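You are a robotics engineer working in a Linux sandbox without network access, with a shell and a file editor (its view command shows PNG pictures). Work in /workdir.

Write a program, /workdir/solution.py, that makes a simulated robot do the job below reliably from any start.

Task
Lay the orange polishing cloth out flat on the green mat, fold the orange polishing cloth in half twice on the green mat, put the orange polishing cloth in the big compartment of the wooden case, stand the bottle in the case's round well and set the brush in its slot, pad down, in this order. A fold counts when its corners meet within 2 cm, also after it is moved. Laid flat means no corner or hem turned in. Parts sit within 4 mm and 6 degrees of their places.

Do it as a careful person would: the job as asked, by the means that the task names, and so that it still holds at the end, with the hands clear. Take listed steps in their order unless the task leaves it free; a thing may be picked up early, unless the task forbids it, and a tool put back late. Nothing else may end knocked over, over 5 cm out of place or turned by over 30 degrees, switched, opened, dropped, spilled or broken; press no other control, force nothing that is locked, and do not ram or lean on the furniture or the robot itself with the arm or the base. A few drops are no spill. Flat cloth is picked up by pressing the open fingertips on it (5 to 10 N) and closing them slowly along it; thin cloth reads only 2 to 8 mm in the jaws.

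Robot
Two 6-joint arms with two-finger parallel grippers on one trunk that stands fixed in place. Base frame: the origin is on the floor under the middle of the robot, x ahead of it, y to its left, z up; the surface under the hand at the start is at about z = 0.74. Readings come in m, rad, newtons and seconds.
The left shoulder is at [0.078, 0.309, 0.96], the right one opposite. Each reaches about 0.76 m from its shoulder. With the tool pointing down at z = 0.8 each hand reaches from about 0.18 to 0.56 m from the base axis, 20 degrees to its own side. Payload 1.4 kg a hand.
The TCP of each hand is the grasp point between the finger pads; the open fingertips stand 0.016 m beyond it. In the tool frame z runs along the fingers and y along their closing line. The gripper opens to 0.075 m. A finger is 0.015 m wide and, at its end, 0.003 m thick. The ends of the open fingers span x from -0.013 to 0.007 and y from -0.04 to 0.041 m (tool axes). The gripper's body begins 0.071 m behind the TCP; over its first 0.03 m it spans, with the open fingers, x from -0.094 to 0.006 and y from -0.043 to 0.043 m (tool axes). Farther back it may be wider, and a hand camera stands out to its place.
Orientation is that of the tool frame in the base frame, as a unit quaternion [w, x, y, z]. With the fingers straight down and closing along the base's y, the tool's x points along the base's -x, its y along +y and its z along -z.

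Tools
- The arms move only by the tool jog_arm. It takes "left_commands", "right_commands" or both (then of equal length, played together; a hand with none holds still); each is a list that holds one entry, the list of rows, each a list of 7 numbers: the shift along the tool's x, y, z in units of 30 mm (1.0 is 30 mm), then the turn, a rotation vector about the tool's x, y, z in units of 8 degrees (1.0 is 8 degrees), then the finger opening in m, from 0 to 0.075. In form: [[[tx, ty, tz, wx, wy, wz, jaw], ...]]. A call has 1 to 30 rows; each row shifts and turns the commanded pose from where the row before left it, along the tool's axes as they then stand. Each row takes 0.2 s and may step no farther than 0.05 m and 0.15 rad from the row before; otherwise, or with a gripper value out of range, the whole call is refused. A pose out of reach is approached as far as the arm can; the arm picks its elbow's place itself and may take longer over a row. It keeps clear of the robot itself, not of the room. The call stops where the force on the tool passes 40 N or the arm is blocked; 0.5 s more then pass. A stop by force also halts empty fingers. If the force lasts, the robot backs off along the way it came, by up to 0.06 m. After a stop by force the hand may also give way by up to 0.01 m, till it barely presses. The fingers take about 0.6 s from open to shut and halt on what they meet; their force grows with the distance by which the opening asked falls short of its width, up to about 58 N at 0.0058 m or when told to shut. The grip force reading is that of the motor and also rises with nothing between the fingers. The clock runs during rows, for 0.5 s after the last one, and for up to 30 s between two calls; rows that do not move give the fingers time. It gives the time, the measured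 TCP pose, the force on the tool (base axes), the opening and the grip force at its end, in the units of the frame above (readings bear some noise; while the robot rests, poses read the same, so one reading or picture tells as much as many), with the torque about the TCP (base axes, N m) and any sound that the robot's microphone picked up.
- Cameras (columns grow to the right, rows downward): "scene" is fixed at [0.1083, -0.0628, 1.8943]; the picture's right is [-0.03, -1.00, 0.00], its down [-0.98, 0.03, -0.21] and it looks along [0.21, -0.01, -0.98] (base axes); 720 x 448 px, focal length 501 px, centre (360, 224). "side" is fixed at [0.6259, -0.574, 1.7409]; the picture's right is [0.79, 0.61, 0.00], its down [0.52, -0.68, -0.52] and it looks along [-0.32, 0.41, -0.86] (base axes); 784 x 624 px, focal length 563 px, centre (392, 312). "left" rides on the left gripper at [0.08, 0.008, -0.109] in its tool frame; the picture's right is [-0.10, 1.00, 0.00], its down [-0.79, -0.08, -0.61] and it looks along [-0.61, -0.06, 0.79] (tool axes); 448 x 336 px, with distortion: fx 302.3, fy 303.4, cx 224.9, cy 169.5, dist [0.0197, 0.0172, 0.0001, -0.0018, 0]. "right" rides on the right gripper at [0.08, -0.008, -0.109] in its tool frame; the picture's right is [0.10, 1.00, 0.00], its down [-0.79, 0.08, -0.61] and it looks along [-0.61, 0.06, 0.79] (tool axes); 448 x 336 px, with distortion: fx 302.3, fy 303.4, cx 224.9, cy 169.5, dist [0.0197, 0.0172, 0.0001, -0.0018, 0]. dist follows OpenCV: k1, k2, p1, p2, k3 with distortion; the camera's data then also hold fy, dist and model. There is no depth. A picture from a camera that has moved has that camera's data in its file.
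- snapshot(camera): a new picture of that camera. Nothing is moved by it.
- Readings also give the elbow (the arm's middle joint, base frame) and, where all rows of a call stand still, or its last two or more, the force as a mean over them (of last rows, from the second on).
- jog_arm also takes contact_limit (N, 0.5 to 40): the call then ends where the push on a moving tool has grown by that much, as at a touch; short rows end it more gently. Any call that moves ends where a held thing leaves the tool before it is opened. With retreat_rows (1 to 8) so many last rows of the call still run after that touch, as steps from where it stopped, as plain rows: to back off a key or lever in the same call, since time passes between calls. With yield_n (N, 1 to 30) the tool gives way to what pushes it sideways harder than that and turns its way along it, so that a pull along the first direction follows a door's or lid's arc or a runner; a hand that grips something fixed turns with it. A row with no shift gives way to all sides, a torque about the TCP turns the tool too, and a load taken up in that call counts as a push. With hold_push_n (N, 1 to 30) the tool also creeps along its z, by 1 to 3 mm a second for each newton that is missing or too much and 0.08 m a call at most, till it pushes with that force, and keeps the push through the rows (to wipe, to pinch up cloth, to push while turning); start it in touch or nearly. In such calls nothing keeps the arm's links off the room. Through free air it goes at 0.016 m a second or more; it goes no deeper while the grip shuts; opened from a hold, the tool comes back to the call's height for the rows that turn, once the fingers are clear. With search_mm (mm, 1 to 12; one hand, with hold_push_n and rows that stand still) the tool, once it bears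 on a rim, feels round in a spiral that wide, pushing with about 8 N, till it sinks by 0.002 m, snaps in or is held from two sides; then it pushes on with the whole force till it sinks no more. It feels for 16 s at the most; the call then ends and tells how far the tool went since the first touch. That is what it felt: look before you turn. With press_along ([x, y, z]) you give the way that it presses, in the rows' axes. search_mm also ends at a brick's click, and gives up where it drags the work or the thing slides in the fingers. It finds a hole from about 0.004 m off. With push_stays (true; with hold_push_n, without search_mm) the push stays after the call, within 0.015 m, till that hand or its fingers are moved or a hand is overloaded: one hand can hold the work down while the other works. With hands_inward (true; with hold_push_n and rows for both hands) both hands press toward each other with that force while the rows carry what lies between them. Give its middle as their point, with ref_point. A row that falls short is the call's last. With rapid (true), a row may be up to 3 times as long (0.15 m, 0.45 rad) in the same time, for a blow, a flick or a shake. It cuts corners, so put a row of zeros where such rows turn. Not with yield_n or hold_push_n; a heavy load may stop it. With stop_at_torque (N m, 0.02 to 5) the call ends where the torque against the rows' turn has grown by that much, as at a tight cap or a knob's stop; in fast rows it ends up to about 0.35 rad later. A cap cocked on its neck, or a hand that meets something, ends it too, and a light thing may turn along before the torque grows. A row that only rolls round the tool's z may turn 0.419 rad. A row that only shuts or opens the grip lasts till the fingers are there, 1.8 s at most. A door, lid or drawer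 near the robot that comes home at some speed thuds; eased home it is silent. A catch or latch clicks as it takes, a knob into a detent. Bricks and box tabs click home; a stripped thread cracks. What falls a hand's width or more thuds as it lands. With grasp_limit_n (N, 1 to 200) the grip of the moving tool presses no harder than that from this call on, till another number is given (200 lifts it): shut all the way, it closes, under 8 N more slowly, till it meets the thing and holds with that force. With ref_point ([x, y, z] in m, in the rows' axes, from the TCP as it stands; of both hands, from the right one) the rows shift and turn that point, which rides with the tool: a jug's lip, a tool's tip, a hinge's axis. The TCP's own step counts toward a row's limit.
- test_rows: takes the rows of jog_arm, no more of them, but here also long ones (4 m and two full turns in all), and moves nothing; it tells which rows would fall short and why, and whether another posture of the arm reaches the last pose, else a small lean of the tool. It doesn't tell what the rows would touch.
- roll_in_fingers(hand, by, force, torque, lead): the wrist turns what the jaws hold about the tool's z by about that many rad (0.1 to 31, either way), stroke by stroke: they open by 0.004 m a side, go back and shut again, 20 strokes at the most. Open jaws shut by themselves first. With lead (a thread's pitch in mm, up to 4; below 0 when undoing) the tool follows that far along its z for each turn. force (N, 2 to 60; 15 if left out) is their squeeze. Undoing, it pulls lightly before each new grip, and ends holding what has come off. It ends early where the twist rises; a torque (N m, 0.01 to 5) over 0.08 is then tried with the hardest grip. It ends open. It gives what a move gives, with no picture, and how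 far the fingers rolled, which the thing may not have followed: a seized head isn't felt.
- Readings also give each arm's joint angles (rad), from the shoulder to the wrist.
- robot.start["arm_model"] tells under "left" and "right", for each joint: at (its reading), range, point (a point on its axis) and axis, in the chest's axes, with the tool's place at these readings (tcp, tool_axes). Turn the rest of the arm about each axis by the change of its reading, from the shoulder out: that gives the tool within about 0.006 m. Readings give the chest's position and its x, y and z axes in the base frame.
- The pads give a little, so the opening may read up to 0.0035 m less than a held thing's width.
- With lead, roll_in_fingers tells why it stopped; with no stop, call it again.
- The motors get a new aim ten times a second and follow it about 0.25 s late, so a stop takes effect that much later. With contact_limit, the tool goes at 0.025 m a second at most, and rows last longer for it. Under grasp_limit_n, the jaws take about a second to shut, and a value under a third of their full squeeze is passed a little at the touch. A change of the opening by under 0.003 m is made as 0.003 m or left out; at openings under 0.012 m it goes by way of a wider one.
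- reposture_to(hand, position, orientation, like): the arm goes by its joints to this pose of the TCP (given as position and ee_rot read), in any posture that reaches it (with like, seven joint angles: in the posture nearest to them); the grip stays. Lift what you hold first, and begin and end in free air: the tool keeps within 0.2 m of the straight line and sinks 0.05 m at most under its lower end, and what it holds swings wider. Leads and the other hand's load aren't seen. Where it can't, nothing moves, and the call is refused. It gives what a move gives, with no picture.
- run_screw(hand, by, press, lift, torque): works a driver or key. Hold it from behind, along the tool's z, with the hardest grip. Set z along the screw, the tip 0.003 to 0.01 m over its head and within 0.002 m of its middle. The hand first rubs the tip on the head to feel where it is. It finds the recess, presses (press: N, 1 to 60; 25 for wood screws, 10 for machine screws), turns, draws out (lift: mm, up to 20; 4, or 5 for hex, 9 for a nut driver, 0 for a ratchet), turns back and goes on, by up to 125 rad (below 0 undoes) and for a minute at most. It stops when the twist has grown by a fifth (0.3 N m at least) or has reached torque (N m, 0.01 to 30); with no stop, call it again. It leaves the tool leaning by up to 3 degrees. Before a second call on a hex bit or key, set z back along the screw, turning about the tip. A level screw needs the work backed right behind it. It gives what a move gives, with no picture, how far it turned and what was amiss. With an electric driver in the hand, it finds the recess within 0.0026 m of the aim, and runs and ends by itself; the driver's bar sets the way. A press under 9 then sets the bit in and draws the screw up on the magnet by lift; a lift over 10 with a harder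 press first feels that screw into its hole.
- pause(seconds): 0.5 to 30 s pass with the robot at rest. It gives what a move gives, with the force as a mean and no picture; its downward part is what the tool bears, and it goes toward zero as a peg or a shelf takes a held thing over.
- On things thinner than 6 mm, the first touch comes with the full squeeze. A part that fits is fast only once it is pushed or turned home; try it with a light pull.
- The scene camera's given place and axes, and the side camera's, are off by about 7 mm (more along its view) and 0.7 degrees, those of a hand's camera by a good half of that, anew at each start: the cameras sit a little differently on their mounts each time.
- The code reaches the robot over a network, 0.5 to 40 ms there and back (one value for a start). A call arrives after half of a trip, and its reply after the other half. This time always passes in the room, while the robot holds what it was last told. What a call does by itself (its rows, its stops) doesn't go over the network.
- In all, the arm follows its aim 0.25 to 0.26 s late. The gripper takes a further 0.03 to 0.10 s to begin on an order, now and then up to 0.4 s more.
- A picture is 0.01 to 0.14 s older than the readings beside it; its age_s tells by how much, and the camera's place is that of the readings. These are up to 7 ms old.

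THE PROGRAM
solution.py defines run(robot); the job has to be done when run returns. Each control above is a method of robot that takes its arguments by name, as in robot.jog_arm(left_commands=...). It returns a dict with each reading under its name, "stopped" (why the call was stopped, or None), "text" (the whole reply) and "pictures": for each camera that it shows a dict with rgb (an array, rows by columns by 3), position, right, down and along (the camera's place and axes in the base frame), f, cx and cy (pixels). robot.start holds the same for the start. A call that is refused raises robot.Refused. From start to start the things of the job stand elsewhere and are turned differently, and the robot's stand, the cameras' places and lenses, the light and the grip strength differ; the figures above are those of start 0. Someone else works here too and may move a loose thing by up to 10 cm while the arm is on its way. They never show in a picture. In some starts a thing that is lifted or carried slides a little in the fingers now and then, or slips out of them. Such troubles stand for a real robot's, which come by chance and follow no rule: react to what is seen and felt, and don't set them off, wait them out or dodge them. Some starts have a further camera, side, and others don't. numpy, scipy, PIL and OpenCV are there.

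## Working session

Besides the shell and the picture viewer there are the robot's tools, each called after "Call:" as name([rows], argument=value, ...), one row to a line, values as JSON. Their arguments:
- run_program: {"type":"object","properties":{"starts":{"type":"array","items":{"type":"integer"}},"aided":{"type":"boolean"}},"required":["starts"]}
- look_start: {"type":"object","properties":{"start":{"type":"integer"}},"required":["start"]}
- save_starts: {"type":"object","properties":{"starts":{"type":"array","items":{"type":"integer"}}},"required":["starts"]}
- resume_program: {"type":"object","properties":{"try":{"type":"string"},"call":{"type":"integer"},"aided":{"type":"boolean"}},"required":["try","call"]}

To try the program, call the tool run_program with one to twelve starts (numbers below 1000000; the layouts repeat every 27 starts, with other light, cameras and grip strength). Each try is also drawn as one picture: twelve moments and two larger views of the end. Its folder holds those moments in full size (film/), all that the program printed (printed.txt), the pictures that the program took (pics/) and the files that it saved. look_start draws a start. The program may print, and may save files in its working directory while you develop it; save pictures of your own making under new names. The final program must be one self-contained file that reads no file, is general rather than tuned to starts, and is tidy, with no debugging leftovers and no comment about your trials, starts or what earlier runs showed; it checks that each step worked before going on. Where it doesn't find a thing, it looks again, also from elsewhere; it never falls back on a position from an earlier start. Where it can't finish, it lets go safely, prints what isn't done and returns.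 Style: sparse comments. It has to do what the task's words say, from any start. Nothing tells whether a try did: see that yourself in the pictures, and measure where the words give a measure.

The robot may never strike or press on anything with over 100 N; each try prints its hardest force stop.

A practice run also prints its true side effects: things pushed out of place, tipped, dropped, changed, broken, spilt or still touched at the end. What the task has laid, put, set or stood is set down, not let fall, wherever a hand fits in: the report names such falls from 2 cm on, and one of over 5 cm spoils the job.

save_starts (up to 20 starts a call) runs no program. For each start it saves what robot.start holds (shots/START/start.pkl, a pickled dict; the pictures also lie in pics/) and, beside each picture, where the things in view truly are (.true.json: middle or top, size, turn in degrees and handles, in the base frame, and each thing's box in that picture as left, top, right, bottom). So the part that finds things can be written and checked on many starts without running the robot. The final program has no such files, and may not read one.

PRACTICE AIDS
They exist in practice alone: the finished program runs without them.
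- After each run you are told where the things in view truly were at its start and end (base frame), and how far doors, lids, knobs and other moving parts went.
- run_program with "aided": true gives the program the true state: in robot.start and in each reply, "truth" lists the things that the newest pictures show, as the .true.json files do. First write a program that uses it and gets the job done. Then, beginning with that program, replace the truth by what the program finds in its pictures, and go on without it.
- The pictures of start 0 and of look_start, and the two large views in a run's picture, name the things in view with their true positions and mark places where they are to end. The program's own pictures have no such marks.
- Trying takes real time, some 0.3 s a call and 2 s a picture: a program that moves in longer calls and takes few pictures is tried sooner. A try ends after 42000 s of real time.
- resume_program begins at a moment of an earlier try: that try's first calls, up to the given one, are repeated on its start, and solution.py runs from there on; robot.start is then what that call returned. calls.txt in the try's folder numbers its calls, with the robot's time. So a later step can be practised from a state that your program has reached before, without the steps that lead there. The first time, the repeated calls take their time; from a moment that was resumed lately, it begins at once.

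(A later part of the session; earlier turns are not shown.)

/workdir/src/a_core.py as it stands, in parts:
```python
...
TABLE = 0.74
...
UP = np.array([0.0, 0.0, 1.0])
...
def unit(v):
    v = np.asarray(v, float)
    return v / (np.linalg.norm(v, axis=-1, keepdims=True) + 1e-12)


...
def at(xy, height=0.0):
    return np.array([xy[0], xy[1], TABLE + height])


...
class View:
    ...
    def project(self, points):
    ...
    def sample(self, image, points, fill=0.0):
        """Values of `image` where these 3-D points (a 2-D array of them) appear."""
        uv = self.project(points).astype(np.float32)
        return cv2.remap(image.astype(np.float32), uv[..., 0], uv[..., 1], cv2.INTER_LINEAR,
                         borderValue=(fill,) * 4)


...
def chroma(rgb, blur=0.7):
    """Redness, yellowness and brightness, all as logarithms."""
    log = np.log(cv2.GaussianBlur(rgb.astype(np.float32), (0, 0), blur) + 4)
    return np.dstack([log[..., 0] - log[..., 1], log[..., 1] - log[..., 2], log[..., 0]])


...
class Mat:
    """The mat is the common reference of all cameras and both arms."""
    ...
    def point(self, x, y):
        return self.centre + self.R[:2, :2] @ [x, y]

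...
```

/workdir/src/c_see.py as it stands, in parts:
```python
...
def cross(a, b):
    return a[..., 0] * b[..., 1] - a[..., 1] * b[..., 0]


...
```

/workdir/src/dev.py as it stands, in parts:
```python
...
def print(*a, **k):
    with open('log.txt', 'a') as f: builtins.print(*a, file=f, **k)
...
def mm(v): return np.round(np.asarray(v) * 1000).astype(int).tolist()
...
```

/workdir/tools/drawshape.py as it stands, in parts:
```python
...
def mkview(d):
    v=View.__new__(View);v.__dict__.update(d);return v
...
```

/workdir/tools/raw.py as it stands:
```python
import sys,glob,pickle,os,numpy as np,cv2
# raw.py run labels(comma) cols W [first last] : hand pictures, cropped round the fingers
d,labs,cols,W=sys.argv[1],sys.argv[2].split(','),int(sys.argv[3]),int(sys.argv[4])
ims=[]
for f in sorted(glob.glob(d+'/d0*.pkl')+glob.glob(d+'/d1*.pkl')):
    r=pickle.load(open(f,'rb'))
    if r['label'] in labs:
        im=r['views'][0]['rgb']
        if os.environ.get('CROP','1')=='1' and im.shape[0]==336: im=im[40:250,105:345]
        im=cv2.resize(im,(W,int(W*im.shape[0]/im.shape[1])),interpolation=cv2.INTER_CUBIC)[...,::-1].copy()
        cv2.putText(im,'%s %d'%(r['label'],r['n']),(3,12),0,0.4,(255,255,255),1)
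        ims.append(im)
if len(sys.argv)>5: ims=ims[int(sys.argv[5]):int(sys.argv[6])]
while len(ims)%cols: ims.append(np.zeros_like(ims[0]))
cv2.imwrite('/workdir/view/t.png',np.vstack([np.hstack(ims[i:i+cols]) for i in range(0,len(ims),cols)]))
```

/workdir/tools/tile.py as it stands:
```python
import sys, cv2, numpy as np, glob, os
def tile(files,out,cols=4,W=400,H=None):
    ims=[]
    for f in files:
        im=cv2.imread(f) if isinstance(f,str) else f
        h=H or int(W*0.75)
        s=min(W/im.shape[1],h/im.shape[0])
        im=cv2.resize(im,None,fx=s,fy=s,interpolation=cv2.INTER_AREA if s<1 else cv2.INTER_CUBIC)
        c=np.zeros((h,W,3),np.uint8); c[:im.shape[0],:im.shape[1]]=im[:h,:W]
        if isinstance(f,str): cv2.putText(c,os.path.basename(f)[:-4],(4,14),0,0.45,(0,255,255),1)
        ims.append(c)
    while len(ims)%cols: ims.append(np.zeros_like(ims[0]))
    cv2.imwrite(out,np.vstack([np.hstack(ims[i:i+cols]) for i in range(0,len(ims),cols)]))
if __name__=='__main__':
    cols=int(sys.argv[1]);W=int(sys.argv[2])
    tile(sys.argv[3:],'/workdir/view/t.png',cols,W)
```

Call:
run_program(starts=[0,10,21,13,32,45], aided=true)

```text
start 0: the program ran to its end; ended at 66 s after 63 calls; force stops 0; side effects: none; picture: runs/028_start0/film.png
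truly, at the start (base frame, m): orange polishing cloth middle [0.447, -0.444, 0.756], its own corners [[0.411, -0.342, 0.741], [0.452, -0.416, 0.741], [0.53, -0.51, 0.741], [0.487, -0.414, 0.741]], 26% lying open; green mat top [0.475, -0.155, 0.74], turned -90.0 degrees; big compartment of the wooden case top [0.435, 0.198, 0.75], turned -90.0 degrees; cleaner bottle middle [0.5, 0.435, 0.789], turned -43.0 degrees; record brush middle [0.399, 0.332, 0.76], turned -81.0 degrees; cleaning job tray middle [0.435, 0.21, 0.747], turned -90.0 degrees; wooden case middle [0.435, 0.168, 0.758], turned -90.0 degrees
truly, at the end (base frame, m): orange polishing cloth middle [0.447, -0.444, 0.756], its own corners [[0.411, -0.342, 0.741], [0.452, -0.416, 0.741], [0.53, -0.51, 0.741], [0.487, -0.414, 0.741]], 26% lying open; green mat top [0.475, -0.155, 0.74], turned -90.0 degrees; big compartment of the wooden case top [0.435, 0.198, 0.75], turned -90.0 degrees; cleaner bottle middle [0.5, 0.435, 0.789], turned -43.0 degrees; record brush middle [0.399, 0.332, 0.76], turned -81.0 degrees; cleaning job tray middle [0.435, 0.21, 0.747], turned -90.0 degrees; wooden case middle [0.435, 0.168, 0.758], turned -90.0 degrees

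start 10: the program ran to its end; ended at 71 s after 63 calls; force stops 0; side effects: none; picture: runs/028_start10/film.png
truly, at the start (base frame, m): orange polishing cloth middle [0.471, -0.449, 0.757], its own corners [[0.434, -0.355, 0.741], [0.466, -0.429, 0.741], [0.555, -0.503, 0.741], [0.5, -0.4, 0.745]], 27% lying open; green mat top [0.475, -0.105, 0.74], turned -90.0 degrees; big compartment of the wooden case top [0.435, 0.248, 0.75], turned -90.0 degrees; cleaner bottle middle [0.495, 0.382, 0.794], turned -75.0 degrees; record brush middle [0.399, 0.382, 0.76], turned -81.0 degrees; cleaning job tray middle [0.435, 0.26, 0.747], turned -90.0 degrees; wooden case middle [0.435, 0.218, 0.758], turned -90.0 degrees
truly, at the end (base frame, m): orange polishing cloth middle [0.471, -0.449, 0.757], its own corners [[0.434, -0.355, 0.741], [0.466, -0.429, 0.741], [0.555, -0.503, 0.741], [0.5, -0.4, 0.745]], 27% lying open; green mat top [0.475, -0.105, 0.74], turned -90.0 degrees; big compartment of the wooden case top [0.435, 0.248, 0.75], turned -90.0 degrees; cleaner bottle middle [0.495, 0.382, 0.794], turned -75.0 degrees; record brush middle [0.399, 0.382, 0.76], turned -81.0 degrees; cleaning job tray middle [0.435, 0.26, 0.747], turned -90.0 degrees; wooden case middle [0.435, 0.218, 0.758], turned -90.0 degrees; channel one fader middle [0.434, -0.747, 0.789], slid to 0.0 (shut 0.0, open 0.07); channel two fader middle [0.431, -0.778, 0.789], slid to 0.008 (shut 0.0, open 0.07)
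truly, parts that move: channel one fader slides from 0 (shut) to 70 (open) mm: 0 at the start, 0 to 0 on the way, 0 at the end; channel two fader slides from 0 (shut) to 70 (open) mm: 8 at the start, 8 to 8 on the way, 8 at the end; channel three fader slides from 0 (shut) to 70 (open) mm: 4 at the start, 4 to 4 on the way, 4 at the end

start 21: the program ran to its end; ended at 65 s after 63 calls; force stops 0; side effects: none; picture: runs/028_start21/film.png
truly, at the start (base frame, m): orange polishing cloth middle [0.498, -0.327, 0.757], its own corners [[0.483, -0.223, 0.741], [0.485, -0.309, 0.741], [0.556, -0.415, 0.741], [0.536, -0.292, 0.741]], 26% lying open; green mat top [0.575, -0.055, 0.74], turned -90.0 degrees; big compartment of the wooden case top [0.535, 0.298, 0.75], turned -90.0 degrees; cleaner bottle middle [0.585, 0.518, 0.789], turned -89.0 degrees; record brush middle [0.499, 0.432, 0.76], turned -81.0 degrees; cleaning job tray middle [0.535, 0.31, 0.747], turned -90.0 degrees; wooden case middle [0.535, 0.268, 0.758], turned -90.0 degrees
truly, at the end (base frame, m): orange polishing cloth middle [0.498, -0.327, 0.757], its own corners [[0.483, -0.223, 0.741], [0.485, -0.309, 0.741], [0.556, -0.415, 0.741], [0.536, -0.292, 0.741]], 26% lying open; green mat top [0.575, -0.055, 0.74], turned -90.0 degrees; big compartment of the wooden case top [0.535, 0.298, 0.75], turned -90.0 degrees; cleaner bottle middle [0.585, 0.518, 0.789], turned -89.0 degrees; record brush middle [0.499, 0.432, 0.76], turned -81.0 degrees; cleaning job tray middle [0.535, 0.31, 0.747], turned -90.0 degrees; wooden case middle [0.535, 0.268, 0.758], turned -90.0 degrees; channel one fader middle [0.534, -0.698, 0.789], slid to 0.0 (shut 0.0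, open 0.07)
truly, parts that move: channel one fader slides from 0 (shut) to 70 (open) mm: 0 at the start, 0 to 0 on the way, 0 at the end; channel two fader slides from 0 (shut) to 70 (open) mm: 8 at the start, 8 to 8 on the way, 8 at the end

start 13: the program ran to its end; ended at 67 s after 63 calls; force stops 0; side effects: none; picture: runs/028_start13/film.png
truly, at the start (base frame, m): orange polishing cloth middle [0.448, -0.372, 0.758], its own corners [[0.405, -0.262, 0.741], [0.452, -0.32, 0.741], [0.543, -0.42, 0.741], [0.399, -0.419, 0.741]], 26% lying open; green mat top [0.475, -0.105, 0.74], turned -90.0 degrees; big compartment of the wooden case top [0.435, 0.248, 0.75], turned -90.0 degrees; cleaner bottle middle [0.532, 0.465, 0.789], turned -112.0 degrees; record brush middle [0.399, 0.382, 0.76], turned -81.0 degrees; cleaning job tray middle [0.435, 0.26, 0.747], turned -90.0 degrees; wooden case middle [0.435, 0.218, 0.758], turned -90.0 degrees
truly, at the end (base frame, m): orange polishing cloth middle [0.448, -0.372, 0.758], its own corners [[0.405, -0.262, 0.741], [0.452, -0.32, 0.741], [0.543, -0.42, 0.741], [0.399, -0.419, 0.741]], 26% lying open; green mat top [0.475, -0.105, 0.74], turned -90.0 degrees; big compartment of the wooden case top [0.435, 0.248, 0.75], turned -90.0 degrees; cleaner bottle middle [0.532, 0.465, 0.789], turned -112.0 degrees; record brush middle [0.399, 0.382, 0.76], turned -81.0 degrees; cleaning job tray middle [0.435, 0.26, 0.747], turned -90.0 degrees; wooden case middle [0.435, 0.218, 0.758], turned -90.0 degrees; channel one fader middle [0.434, -0.747, 0.789], slid to 0.0 (shut 0.0, open 0.07); channel two fader middle [0.431, -0.778, 0.789], slid to 0.008 (shut 0.0, open 0.07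); channel three fader middle [0.416, -0.805, 0.789], slid to 0.004 (shut 0.0, open 0.07)
truly, parts that move: channel one fader slides from 0 (shut) to 70 (open) mm: 0 at the start, 0 to 0 on the way, 0 at the end; channel two fader slides from 0 (shut) to 70 (open) mm: 8 at the start, 8 to 8 on the way, 8 at the end; channel three fader slides from 0 (shut) to 70 (open) mm: 4 at the start, 4 to 4 on the way, 4 at the end

start 32: the program ran to its end; ended at 71 s after 63 calls; force stops 0; side effects: none; picture: runs/028_start32/film.png
truly, at the start (base frame, m): orange polishing cloth middle [0.467, -0.252, 0.757], its own corners [[0.46, -0.149, 0.741], [0.478, -0.227, 0.741], [0.525, -0.346, 0.741], [0.504, -0.221, 0.75]], 23% lying open; green mat top [0.475, 0.045, 0.74], turned -90.0 degrees; big compartment of the wooden case top [0.435, 0.398, 0.75], turned -90.0 degrees; cleaner bottle middle [0.495, 0.646, 0.789], turned -20.0 degrees; record brush middle [0.399, 0.532, 0.76], turned -81.0 degrees; cleaning job tray middle [0.435, 0.41, 0.747], turned -90.0 degrees; wooden case middle [0.435, 0.368, 0.758], turned -90.0 degrees
truly, at the end (base frame, m): orange polishing cloth middle [0.467, -0.252, 0.757], its own corners [[0.46, -0.149, 0.741], [0.478, -0.227, 0.741], [0.525, -0.346, 0.741], [0.504, -0.221, 0.75]], 23% lying open; green mat top [0.475, 0.045, 0.74], turned -90.0 degrees; big compartment of the wooden case top [0.435, 0.398, 0.75], turned -90.0 degrees; cleaner bottle middle [0.495, 0.646, 0.789], turned -20.0 degrees; record brush middle [0.399, 0.532, 0.76], turned -81.0 degrees; cleaning job tray middle [0.435, 0.41, 0.747], turned -90.0 degrees; wooden case middle [0.435, 0.368, 0.758], turned -90.0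 degrees; channel one fader middle [0.435, -0.597, 0.789], slid to 0.0 (shut 0.0, open 0.07); channel four fader middle [0.401, -0.681, 0.789], slid to 0.0 (shut 0.0, open 0.07); channel five fader middle [0.397, -0.712, 0.789], slid to 0.008 (shut 0.0, open 0.07); channel six fader middle [0.382, -0.738, 0.789], slid to 0.004 (shut 0.0, open 0.07); effect fader middle [0.367, -0.764, 0.789], slid to 0.0 (shut 0.0, open 0.07); group fader middle [0.354, -0.796, 0.789], slid to 0.0 (shut 0.0, open 0.07); mixer effect mute button middle [0.385, -0.79, 0.787], slid to -0.0 (shut 0.0, open 0.002); mixer effect right button middle [0.396, -0.794, 0.788], slid to -0.0 (shut 0.0, open 0.002); mixer effect left button middle [0.407, -0.799, 0.79], slid to -0.0 (shut 0.0, open 0.002)
truly, parts that move: channel one fader slides from 0 (shut) to 70 (open) mm: 0 at the start, 0 to 0 on the way, 0 at the end; channel two fader slides from 0 (shut) to 70 (open) mm: 8 at the start, 8 to 8 on the way, 8 at the end; channel three fader slides from 0 (shut) to 70 (open) mm: 4 at the start, 4 to 4 on the way, 4 at the end; channel four fader slides from 0 (shut) to 70 (open) mm: 0 at the start, 0 to 0 on the way, 0 at the end; channel five fader slides from 0 (shut) to 70 (open) mm: 8 at the start, 8 to 8 on the way, 8 at the end; channel six fader slides from 0 (shut) to 70 (open) mm: 4 at the start, 4 to 4 on the way, 4 at the end; effect fader slides from 0 (shut) to 70 (open) mm: 0 at the start, 0 to 0 on the way, 0 at the end; group fader slides from 0 (shut) to 70 (open) mm: 0 at the start, 0 to 0 on the way, 0 at the end

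start 45: the program ran to its end; ended at 65 s after 63 calls; force stops 0; side effects: none; picture: runs/028_start45/film.png
truly, at the start (base frame, m): orange polishing cloth middle [0.535, -0.44, 0.759], its own corners [[0.52, -0.332, 0.741], [0.542, -0.425, 0.74], [0.607, -0.502, 0.741], [0.526, -0.383, 0.794]], 23% lying open; green mat top [0.525, -0.105, 0.74], turned -90.0 degrees; big compartment of the wooden case top [0.485, 0.248, 0.75], turned -90.0 degrees; cleaner bottle middle [0.55, 0.489, 0.789], turned 155.0 degrees; record brush middle [0.449, 0.382, 0.76], turned -81.0 degrees; cleaning job tray middle [0.485, 0.26, 0.747], turned -90.0 degrees; wooden case middle [0.485, 0.218, 0.758], turned -90.0 degrees
truly, at the end (base frame, m): orange polishing cloth middle [0.535, -0.44, 0.759], its own corners [[0.52, -0.332, 0.741], [0.542, -0.425, 0.74], [0.607, -0.502, 0.741], [0.526, -0.383, 0.794]], 23% lying open; green mat top [0.525, -0.105, 0.74], turned -90.0 degrees; big compartment of the wooden case top [0.485, 0.248, 0.75], turned -90.0 degrees; cleaner bottle middle [0.55, 0.489, 0.789], turned 155.0 degrees; record brush middle [0.449, 0.382, 0.76], turned -81.0 degrees; cleaning job tray middle [0.485, 0.26, 0.747], turned -90.0 degrees; wooden case middle [0.485, 0.218, 0.758], turned -90.0 degrees; channel one fader middle [0.484, -0.748, 0.789], slid to 0.0 (shut 0.0, open 0.07)
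truly, parts that move: channel one fader slides from 0 (shut) to 70 (open) mm: 0 at the start, 0 to 0 on the way, 0 at the end
```

```bash
cd /workdir && cat runs/028_start0/log.txt; CROP=0 python3 tools/raw.py runs/028_start0 bottle,brush,case,slot,well 4 400; cat tools/drawshape.py tools/ortho.py
```

```text
[37 43s] cal open 0.26 top 51 [[-64,-187,1],[-23,-261,1],[55,-355,1],[12,-259,1]] w [749, 749]
bottle 0.36 0.15 [412, 416, 228]
bottle 0.33 0.15 [465, 376, 198]
bottle 0.33 0.15 [438, 473, 198]
brush 0.36 -0.0 [344, 321, 231]
brush 0.27 -0.15 [389, 326, 149]
case 0.36 0.05 [368, 168, 231]
case 0.27 -0.05 [413, 162, 152]
slot 0.36 0.1 [328, 93, 226]
slot 0.27 -0.05 [381, 79, 148]
well 0.36 0.15 [396, 94, 222]
well 0.27 0.1 [441, 85, 148]
import sys,pickle,glob,json,os
sys.path.insert(0,'/workdir/tools')
from tile import tile
src=''.join(open(f'/workdir/src/{p}.py').read() for p in os.environ.get('PARTS','a_core b_hands c_see').split())
exec(compile(src,'all','exec'))
def mkview(d):
    v=View.__new__(View);v.__dict__.update(d);return v
def draw(sh,view,own=None,text='',W=300,n=4,half=None):
    g=sh.grid
    im=np.ascontiguousarray(view.sample(view.rgb,g.points())[::-1,::-1,::-1].astype(np.uint8))
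    N=len(im)-1
    px=lambda p:tuple(int(round(16*x)) for x in (N-g.cell(p))[::-1])
    if sh.area>=0.001:
        for p,s in zip(sh.ring[::2],sh.sure[::2]): cv2.circle(im,px(p),0,(255,255,255) if s else (255,0,0),-1,8,4)
    if own is not None:
        for p in own: cv2.circle(im,px(p),40,(0,0,0) if p[2]<0.745 else (255,0,255),-1,8,4)
    for c in sh.corners[:n]:
        for u in c.sides: cv2.line(im,px(c.xy),px(c.xy+u*0.02),(0,255,255),1,8,4)
        cv2.putText(im,'%.1f'%c.cost,tuple(x//16 for x in px(c.xy-c.inward*0.015)),0,0.42,(255,255,0),1)
    if half and sh.area>=0.001:
        h=int(half/g.step);u,v=[int(np.clip(x//16,h,N-h)) for x in px(sh.centre)];im=im[v-h:v+h,u-h:u+h]
    im=cv2.resize(im,(W,W),interpolation=cv2.INTER_AREA if len(im)>W else cv2.INTER_CUBIC)
    cv2.putText(im,text,(3,12),0,0.42,(0,255,255),1)
    return im
if __name__=='__main__':
    ims=[]
    for s in range(24):
        d=pickle.load(open(f'/workdir/shots/{s}/start.pkl','rb'))
        t={x['name']:x for x in json.load(open(f'/workdir/shots/{s}/pics/000_scene.true.json'))['things']}
        m=Mat(t['green mat']['top'][:2],0.0);vs=[View(d['pictures'][c]) for c in ('scene','side')]
        for v in vs: m.align(v);v.wood=m.table_colour([v])
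        sh=Shape(vs[:1],Grid(m.point(0,-0.2),0.38,0.0015))
        ims.append(draw(sh,vs[0],np.array(t['orange polishing cloth']['own_corners']),str(s),W=220,half=0.16))
    tile(ims,'/workdir/view/t.png',6,220,220)
import sys,json,glob,os
sys.path.insert(0,'/workdir/src');sys.path.insert(0,'/workdir/tools')
from a_core import *
from tile import tile
def loadview(f):
    d=json.load(open(f[:-4]+'.json'));d['rgb']=cv2.imread(f)[:,:,::-1]
    return View(d)
def ortho(f,c,half=0.3,step=0.0015):
    v=loadview(f);g=Grid(c,half,step)
    o=np.ascontiguousarray(v.sample(v.rgb,g.points())[::-1,::-1,::-1].astype(np.uint8))
    cv2.putText(o,f.split('/')[-3][4:]+' '+os.path.basename(f)[:-4],(4,14),0,0.45,(0,255,255),1)
    return o
def matof(d):
    s=int(d.rstrip('/').split('start')[-1])%27
    return np.array([x for x in json.load(open(f'/workdir/shots/{s}/pics/000_scene.true.json'))['things'] if x['name']=='green mat'][0]['top'])
if __name__=='__main__':
    cols=int(sys.argv[1]);W=int(sys.argv[2])
    tile([ortho(f,matof(os.path.dirname(os.path.dirname(f)))+[0,-0.08,0]) for f in sys.argv[3:]],'/workdir/view/t.png',cols,W,W)
```

View /workdir/view/t.png

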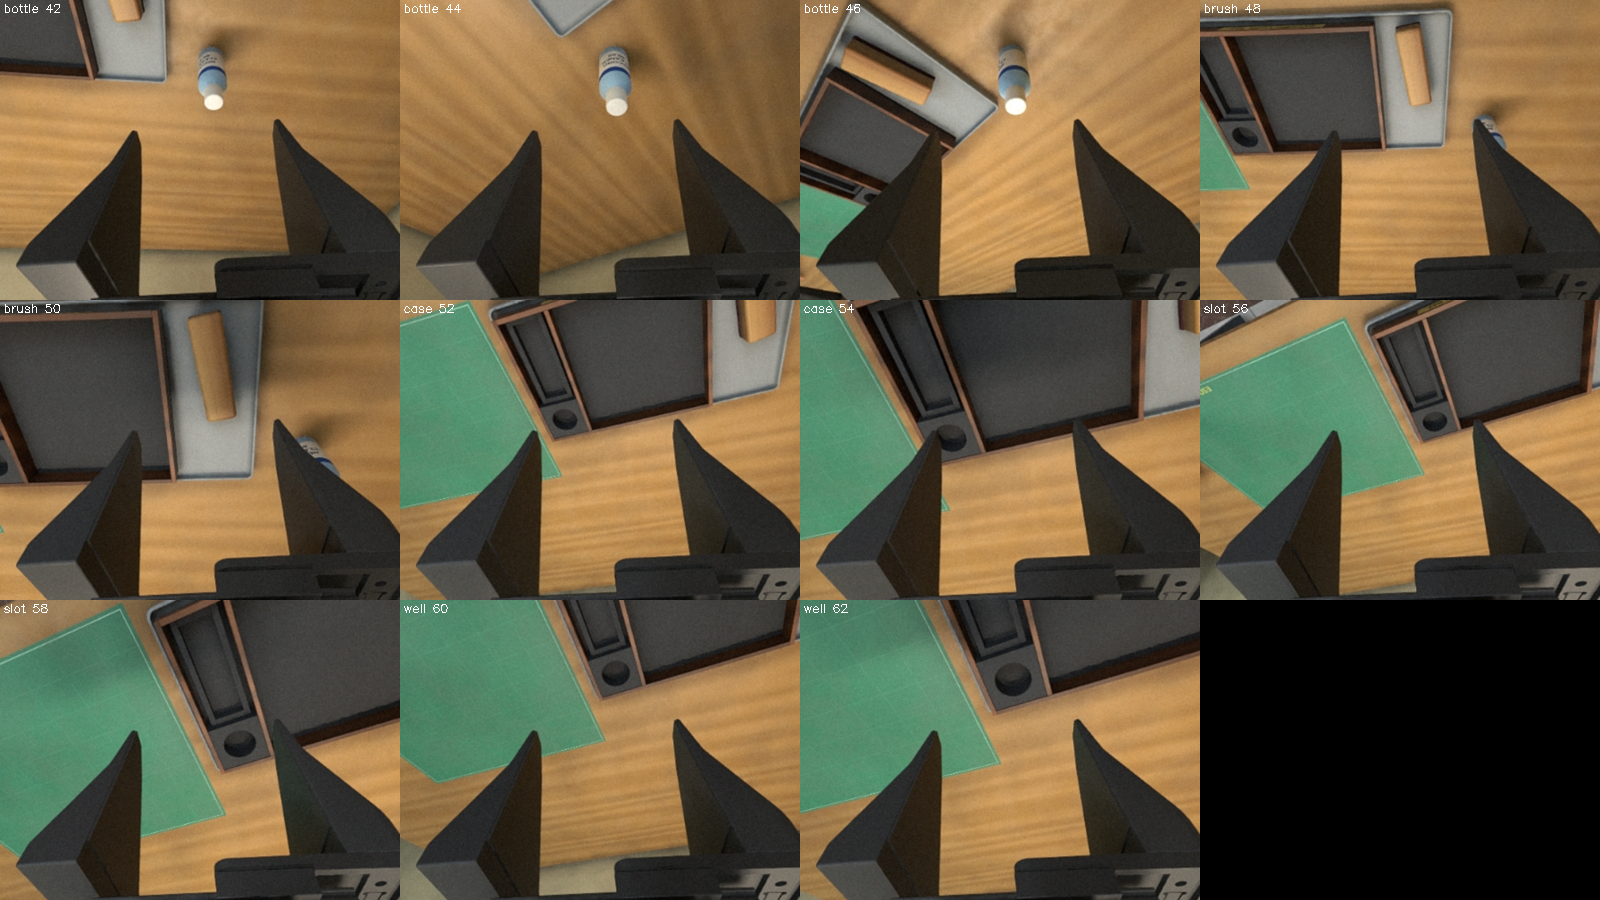

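```bash
cd /workdir && cat > tools/caseortho.py <<'E'
from drawshape import *
ims=[]
def load(d,labs):
    for f in sorted(glob.glob(d+'/d0*.pkl')):
        r=pickle.load(open(f,'rb'))
        if r['label'] in labs: yield r
def tr(r,P):
    m=np.array(r['truth']['green mat']['top']);M=Mat(*r['mat'])
    return M.point(*(np.array(P[:2])-m[:2]))
if __name__=='__main__':
  h=float(sys.argv[2])
  for r in load(sys.argv[1],['slot','well','case']):
    v=mkview(r['views'][0]);c=tr(r,r['truth']['wooden case']['centre'])
    xs=np.arange(0.1,-0.1,-0.00025);ys=np.arange(-0.04,-0.13,-0.00025)
    M=Mat(c,r['mat'][1])
    L=np.stack(np.meshgrid(xs,ys,indexing='ij'),-1)
    P=np.dstack([L@M.R[:2,:2].T+c,np.full(L.shape[:2],TABLE+h)])
    im=v.sample(v.rgb,P)[...,::-1]
    im=np.clip(255*(im/130)**0.8,0,255).astype(np.uint8).copy()
    for k in range(0,800,40): cv2.line(im,(0,k),(8,k),(0,255,255),1);cv2.putText(im,'%d'%(100-k/4),(10,k+4),0,0.35,(0,255,255),1)
    for k in range(0,360,40): cv2.line(im,(k,790),(k,799),(0,255,255),1);cv2.putText(im,'%d'%(-40-k/4),(k-10,786),0,0.35,(0,255,255),1)
    print(r['label'],r['n'],mm(v.pos-at(c)) if 0 else np.round((v.pos-at(c))*1000))
    ims.append(im)
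  ims=[ims[i] for i in (1,3,4,5)]
  cv2.imwrite('/workdir/view/t.png',np.hstack(ims))
E
cd tools && python3 caseortho.py ../runs/028_start0 0.031
```

```text
case 52 [-140.   22.  354.]
case 54 [-83.  12. 282.]
slot 56 [-183.  -43.  345.]
slot 58 [-112.  -64.  279.]
well 60 [-122.  -45.  336.]
well 62 [-72. -56. 266.]
```

View /workdir/view/t.png

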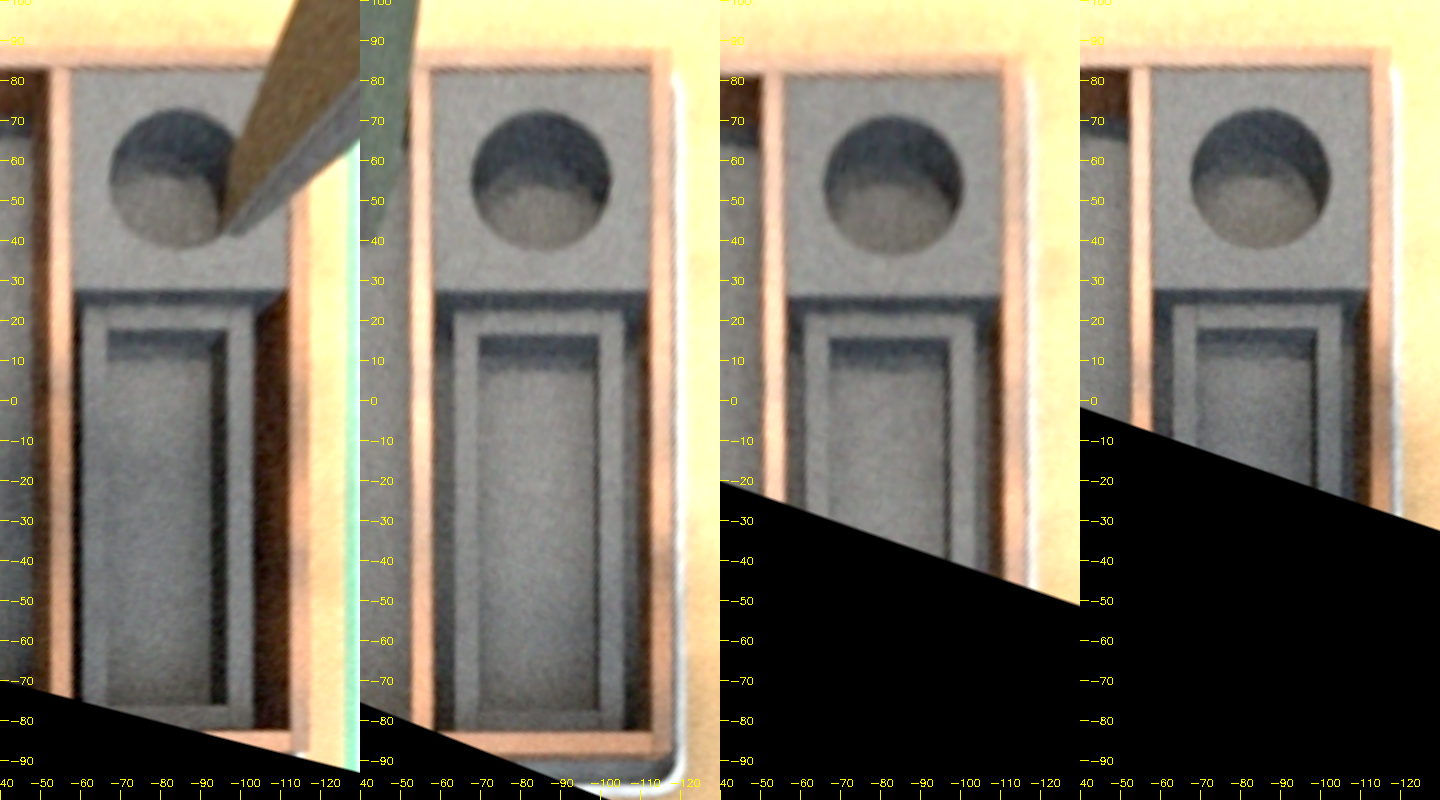

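```bash
cd /workdir/tools && python3 caseortho.py ../runs/028_start0 0.020 >/dev/null && cp ../view/t.png ../view/a.png && python3 - <<'E'
from caseortho import *
ims=[]
for d in ('../runs/028_start0','../runs/028_start10'):
  for r in load(d,['bottle','brush']):
    v=mkview(r['views'][0])
    for name in ('cleaner bottle','record brush'):
        t=r['truth'][name];P=np.r_[tr(r,t['centre']),t['centre'][2]]
        u=v.project(P[None])[0]
        if not(40<u[0]<410 and 30<u[1]<150): continue
        M=np.array([[3,0,160-3*u[0]],[0,3,200-3*u[1]]])
        im=cv2.warpAffine(v.rgb,M,(320,400),flags=cv2.INTER_CUBIC)[...,::-1]
        ims.append(np.clip(255*(im/255)**0.7,0,255).astype(np.uint8))
print(len(ims))
ims=ims[:10]
while len(ims)%5: ims.append(ims[0]*0)
cv2.imwrite('/workdir/view/t.png',np.vstack([np.hstack(ims[i:i+5]) for i in range(0,len(ims),5)]))
E
```

```text
11
```

View /workdir/view/a.png

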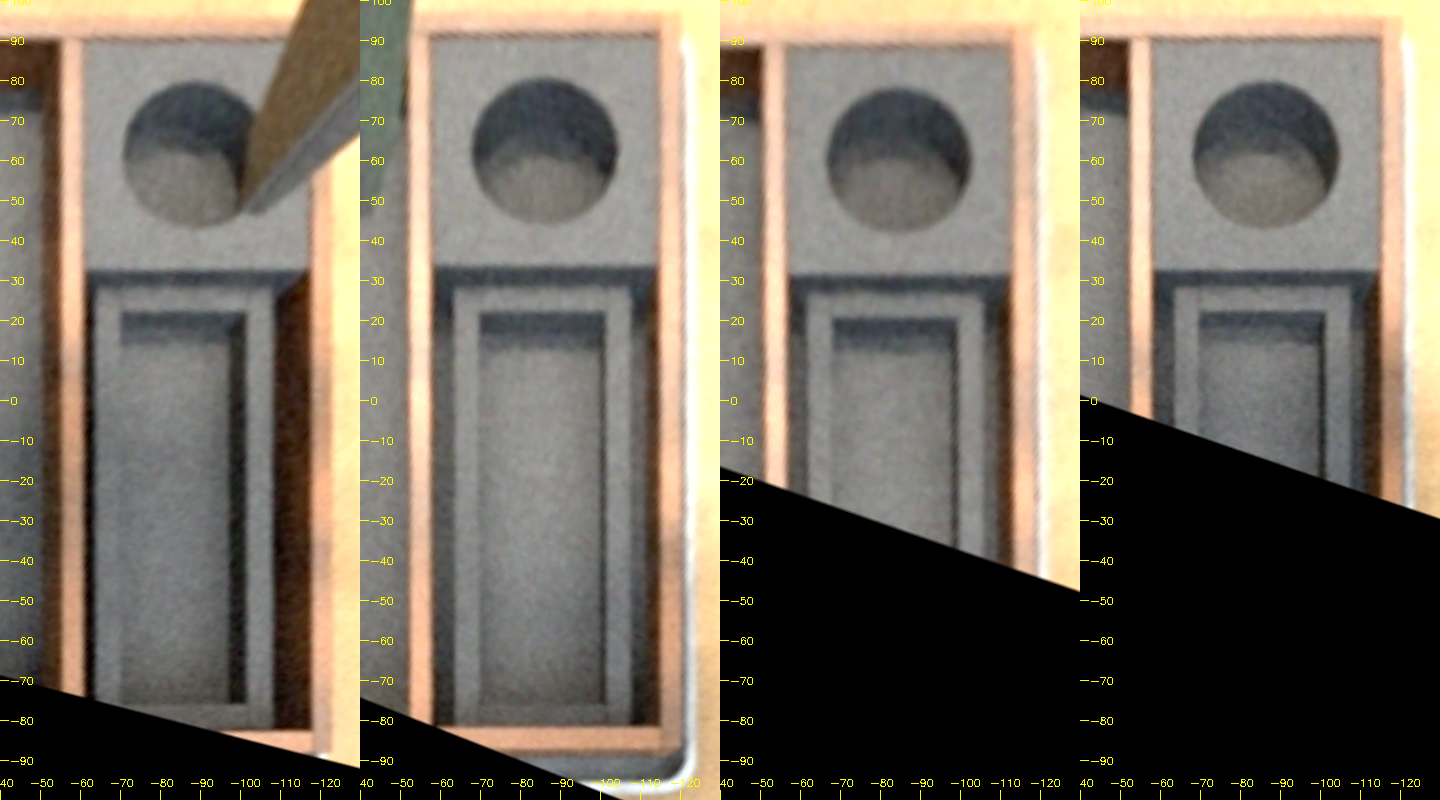

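View /workdir/view/t.png

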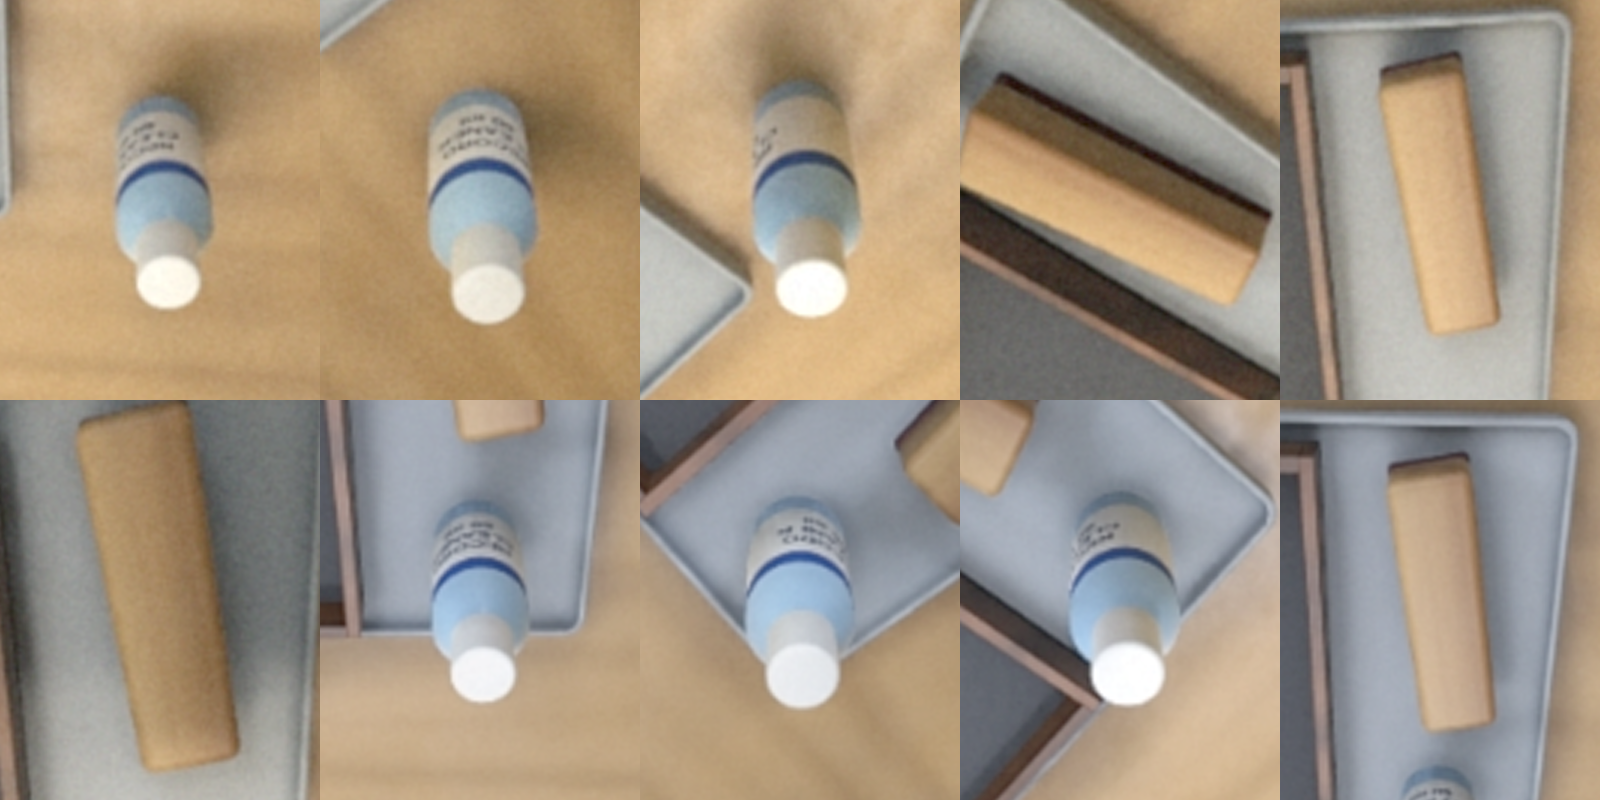

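```bash
cd /workdir/tools && python3 - <<'E'
from caseortho import *
# unroll the bottle's front and the brush's side as orthographic billboards
ims=[]
for d in ('../runs/028_start0','../runs/028_start21','../runs/028_start13'):
  for r in load(d,['bottle']):
    v=mkview(r['views'][0]);t=r['truth']['cleaner bottle'];B=np.r_[tr(r,t['centre']),t['foot_top_z'][0]]
    f=unit(np.r_[(v.pos-B)[:2],0]);s=np.cross(UP,f)
    M=np.array([[5,0,0],[0,5,0.]]);u=v.project((B+[0,0,0.049])[None])[0];M[:,2]=np.array([150,260])-5*u
    im=cv2.warpAffine(v.rgb,M,(300,520),flags=cv2.INTER_CUBIC)[...,::-1].copy()
    def ring(z,rad,a0,a1,c):
        a=np.linspace(a0,a1,25)[:,None]
        for p in v.project(B+[0,0,z]+rad*(np.cos(a)*f+np.sin(a)*s)): cv2.circle(im,tuple(np.round(M@np.r_[p,1]).astype(int).tolist()),1,c,-1)
    ring(0,0.017,-1.6,1.6,(0,0,255));ring(0.098,0.0095,-3.1,3.1,(0,0,255))
    for z in (0.02,0.04,0.06): ring(z,0.017,-1.6,1.6,(0,255,0))
    ring(0.08,0.0095,-1.6,1.6,(0,255,0))
    ims.append(im)
cv2.imwrite('/workdir/view/t.png',np.hstack([ims[i] for i in (0,1,3,5,7)]))
for d in sorted(glob.glob('../runs/028_*')):
  for r in load(d,['over']):
    for vd in r['views']:
      v=mkview(vd);C=chroma(v.rgb)-v.wood;T=r['truth'];out=[]
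      t=T['cleaner bottle'];B=np.r_[tr(r,t['centre']),t['foot_top_z'][0]];f=unit(np.r_[(v.pos-B)[:2],0])
      cs=tr(r,T['wooden case']['centre'])
      for n,P in (('sh',B+[0,0,0.068]+f*0.014),('cap',B+[0,0,0.098]),('brush',at(tr(r,T['record brush']['centre']),0.035)),('tray',at(cs+[-0.02,0.197],0.005)),('felt',at(cs+[0,0.03],0.01)),('rim',at(cs+[0,-0.0555],0.031))):
        out.append('%s %s'%(n,np.round(v.sample(C,P[None,None])[0,0]*100).astype(int)))
      print(d[-7:],*out)
E
```

```text
_start0 sh [-42 -49 -22] cap [-22 -33  36] brush [4 4 7] tray [-24 -38 -28] felt [-23 -42 -94] rim [ -4 -28 -29]
_start0 sh [-40 -43 -20] cap [-21 -30  30] brush [ 8 15 -2] tray [ 8 16 -1] felt [-23 -37 -96] rim [  7 -16 -57]
start10 sh [-40 -48 -19] cap [-20 -31  37] brush [3 3 2] tray [-26 -40 -43] felt [-24 -40 -94] rim [ -5 -29 -61]
start10 sh [-40 -44 -18] cap [-20 -29  32] brush [ 7 13 -3] tray [ 3 10  4] felt [-23 -40 -97] rim [  5 -16 -53]
start13 sh [-37 -42 -18] cap [-20 -29  28] brush [ 6 12 -3] tray [-17 -32 -41] felt [ -25  -38 -100] rim [  5 -20 -61]
start13 sh [-37 -43 -50] cap [-21 -36  35] brush [ 3 -2  8] tray [-27 -42 -40] felt [-25 -43 -89] rim [  0 -25 -47]
start21 sh [-41 -50 -24] cap [-22 -33  35] brush [ 4  3 11] tray [-24 -36 -31] felt [-23 -37 -88] rim [ -5 -26 -54]
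start21 sh [-36 -42 -16] cap [-27 -42  20] brush [ 2 -3 13] tray [-24 -39 -24] felt [-23 -40 -81] rim [ -2 -29 -38]
start32 sh [ -20  -29 -100] cap [-20 -32 -77] brush [-1 -5 -6] tray [-22 -33 -90] felt [-24 -37 -87] rim [ -3 -26 -33]
start32 sh [-43 -50  -8] cap [-24 -37  40] brush [ 4 10 12] tray [ 1  4 -6] felt [-24 -40 -83] rim [  3 -23 -52]
start45 sh [-40 -47 -14] cap [-21 -29  31] brush [ 7 10  3] tray [ -9 -22 -30] felt [-24 -38 -95] rim [ -1 -26 -59]
start45 sh [-42 -46 -16] cap [-22 -33  34] brush [ 6 12  4] tray [ 3 10  9] felt [-25 -39 -92] rim [  6 -18 -55]
```

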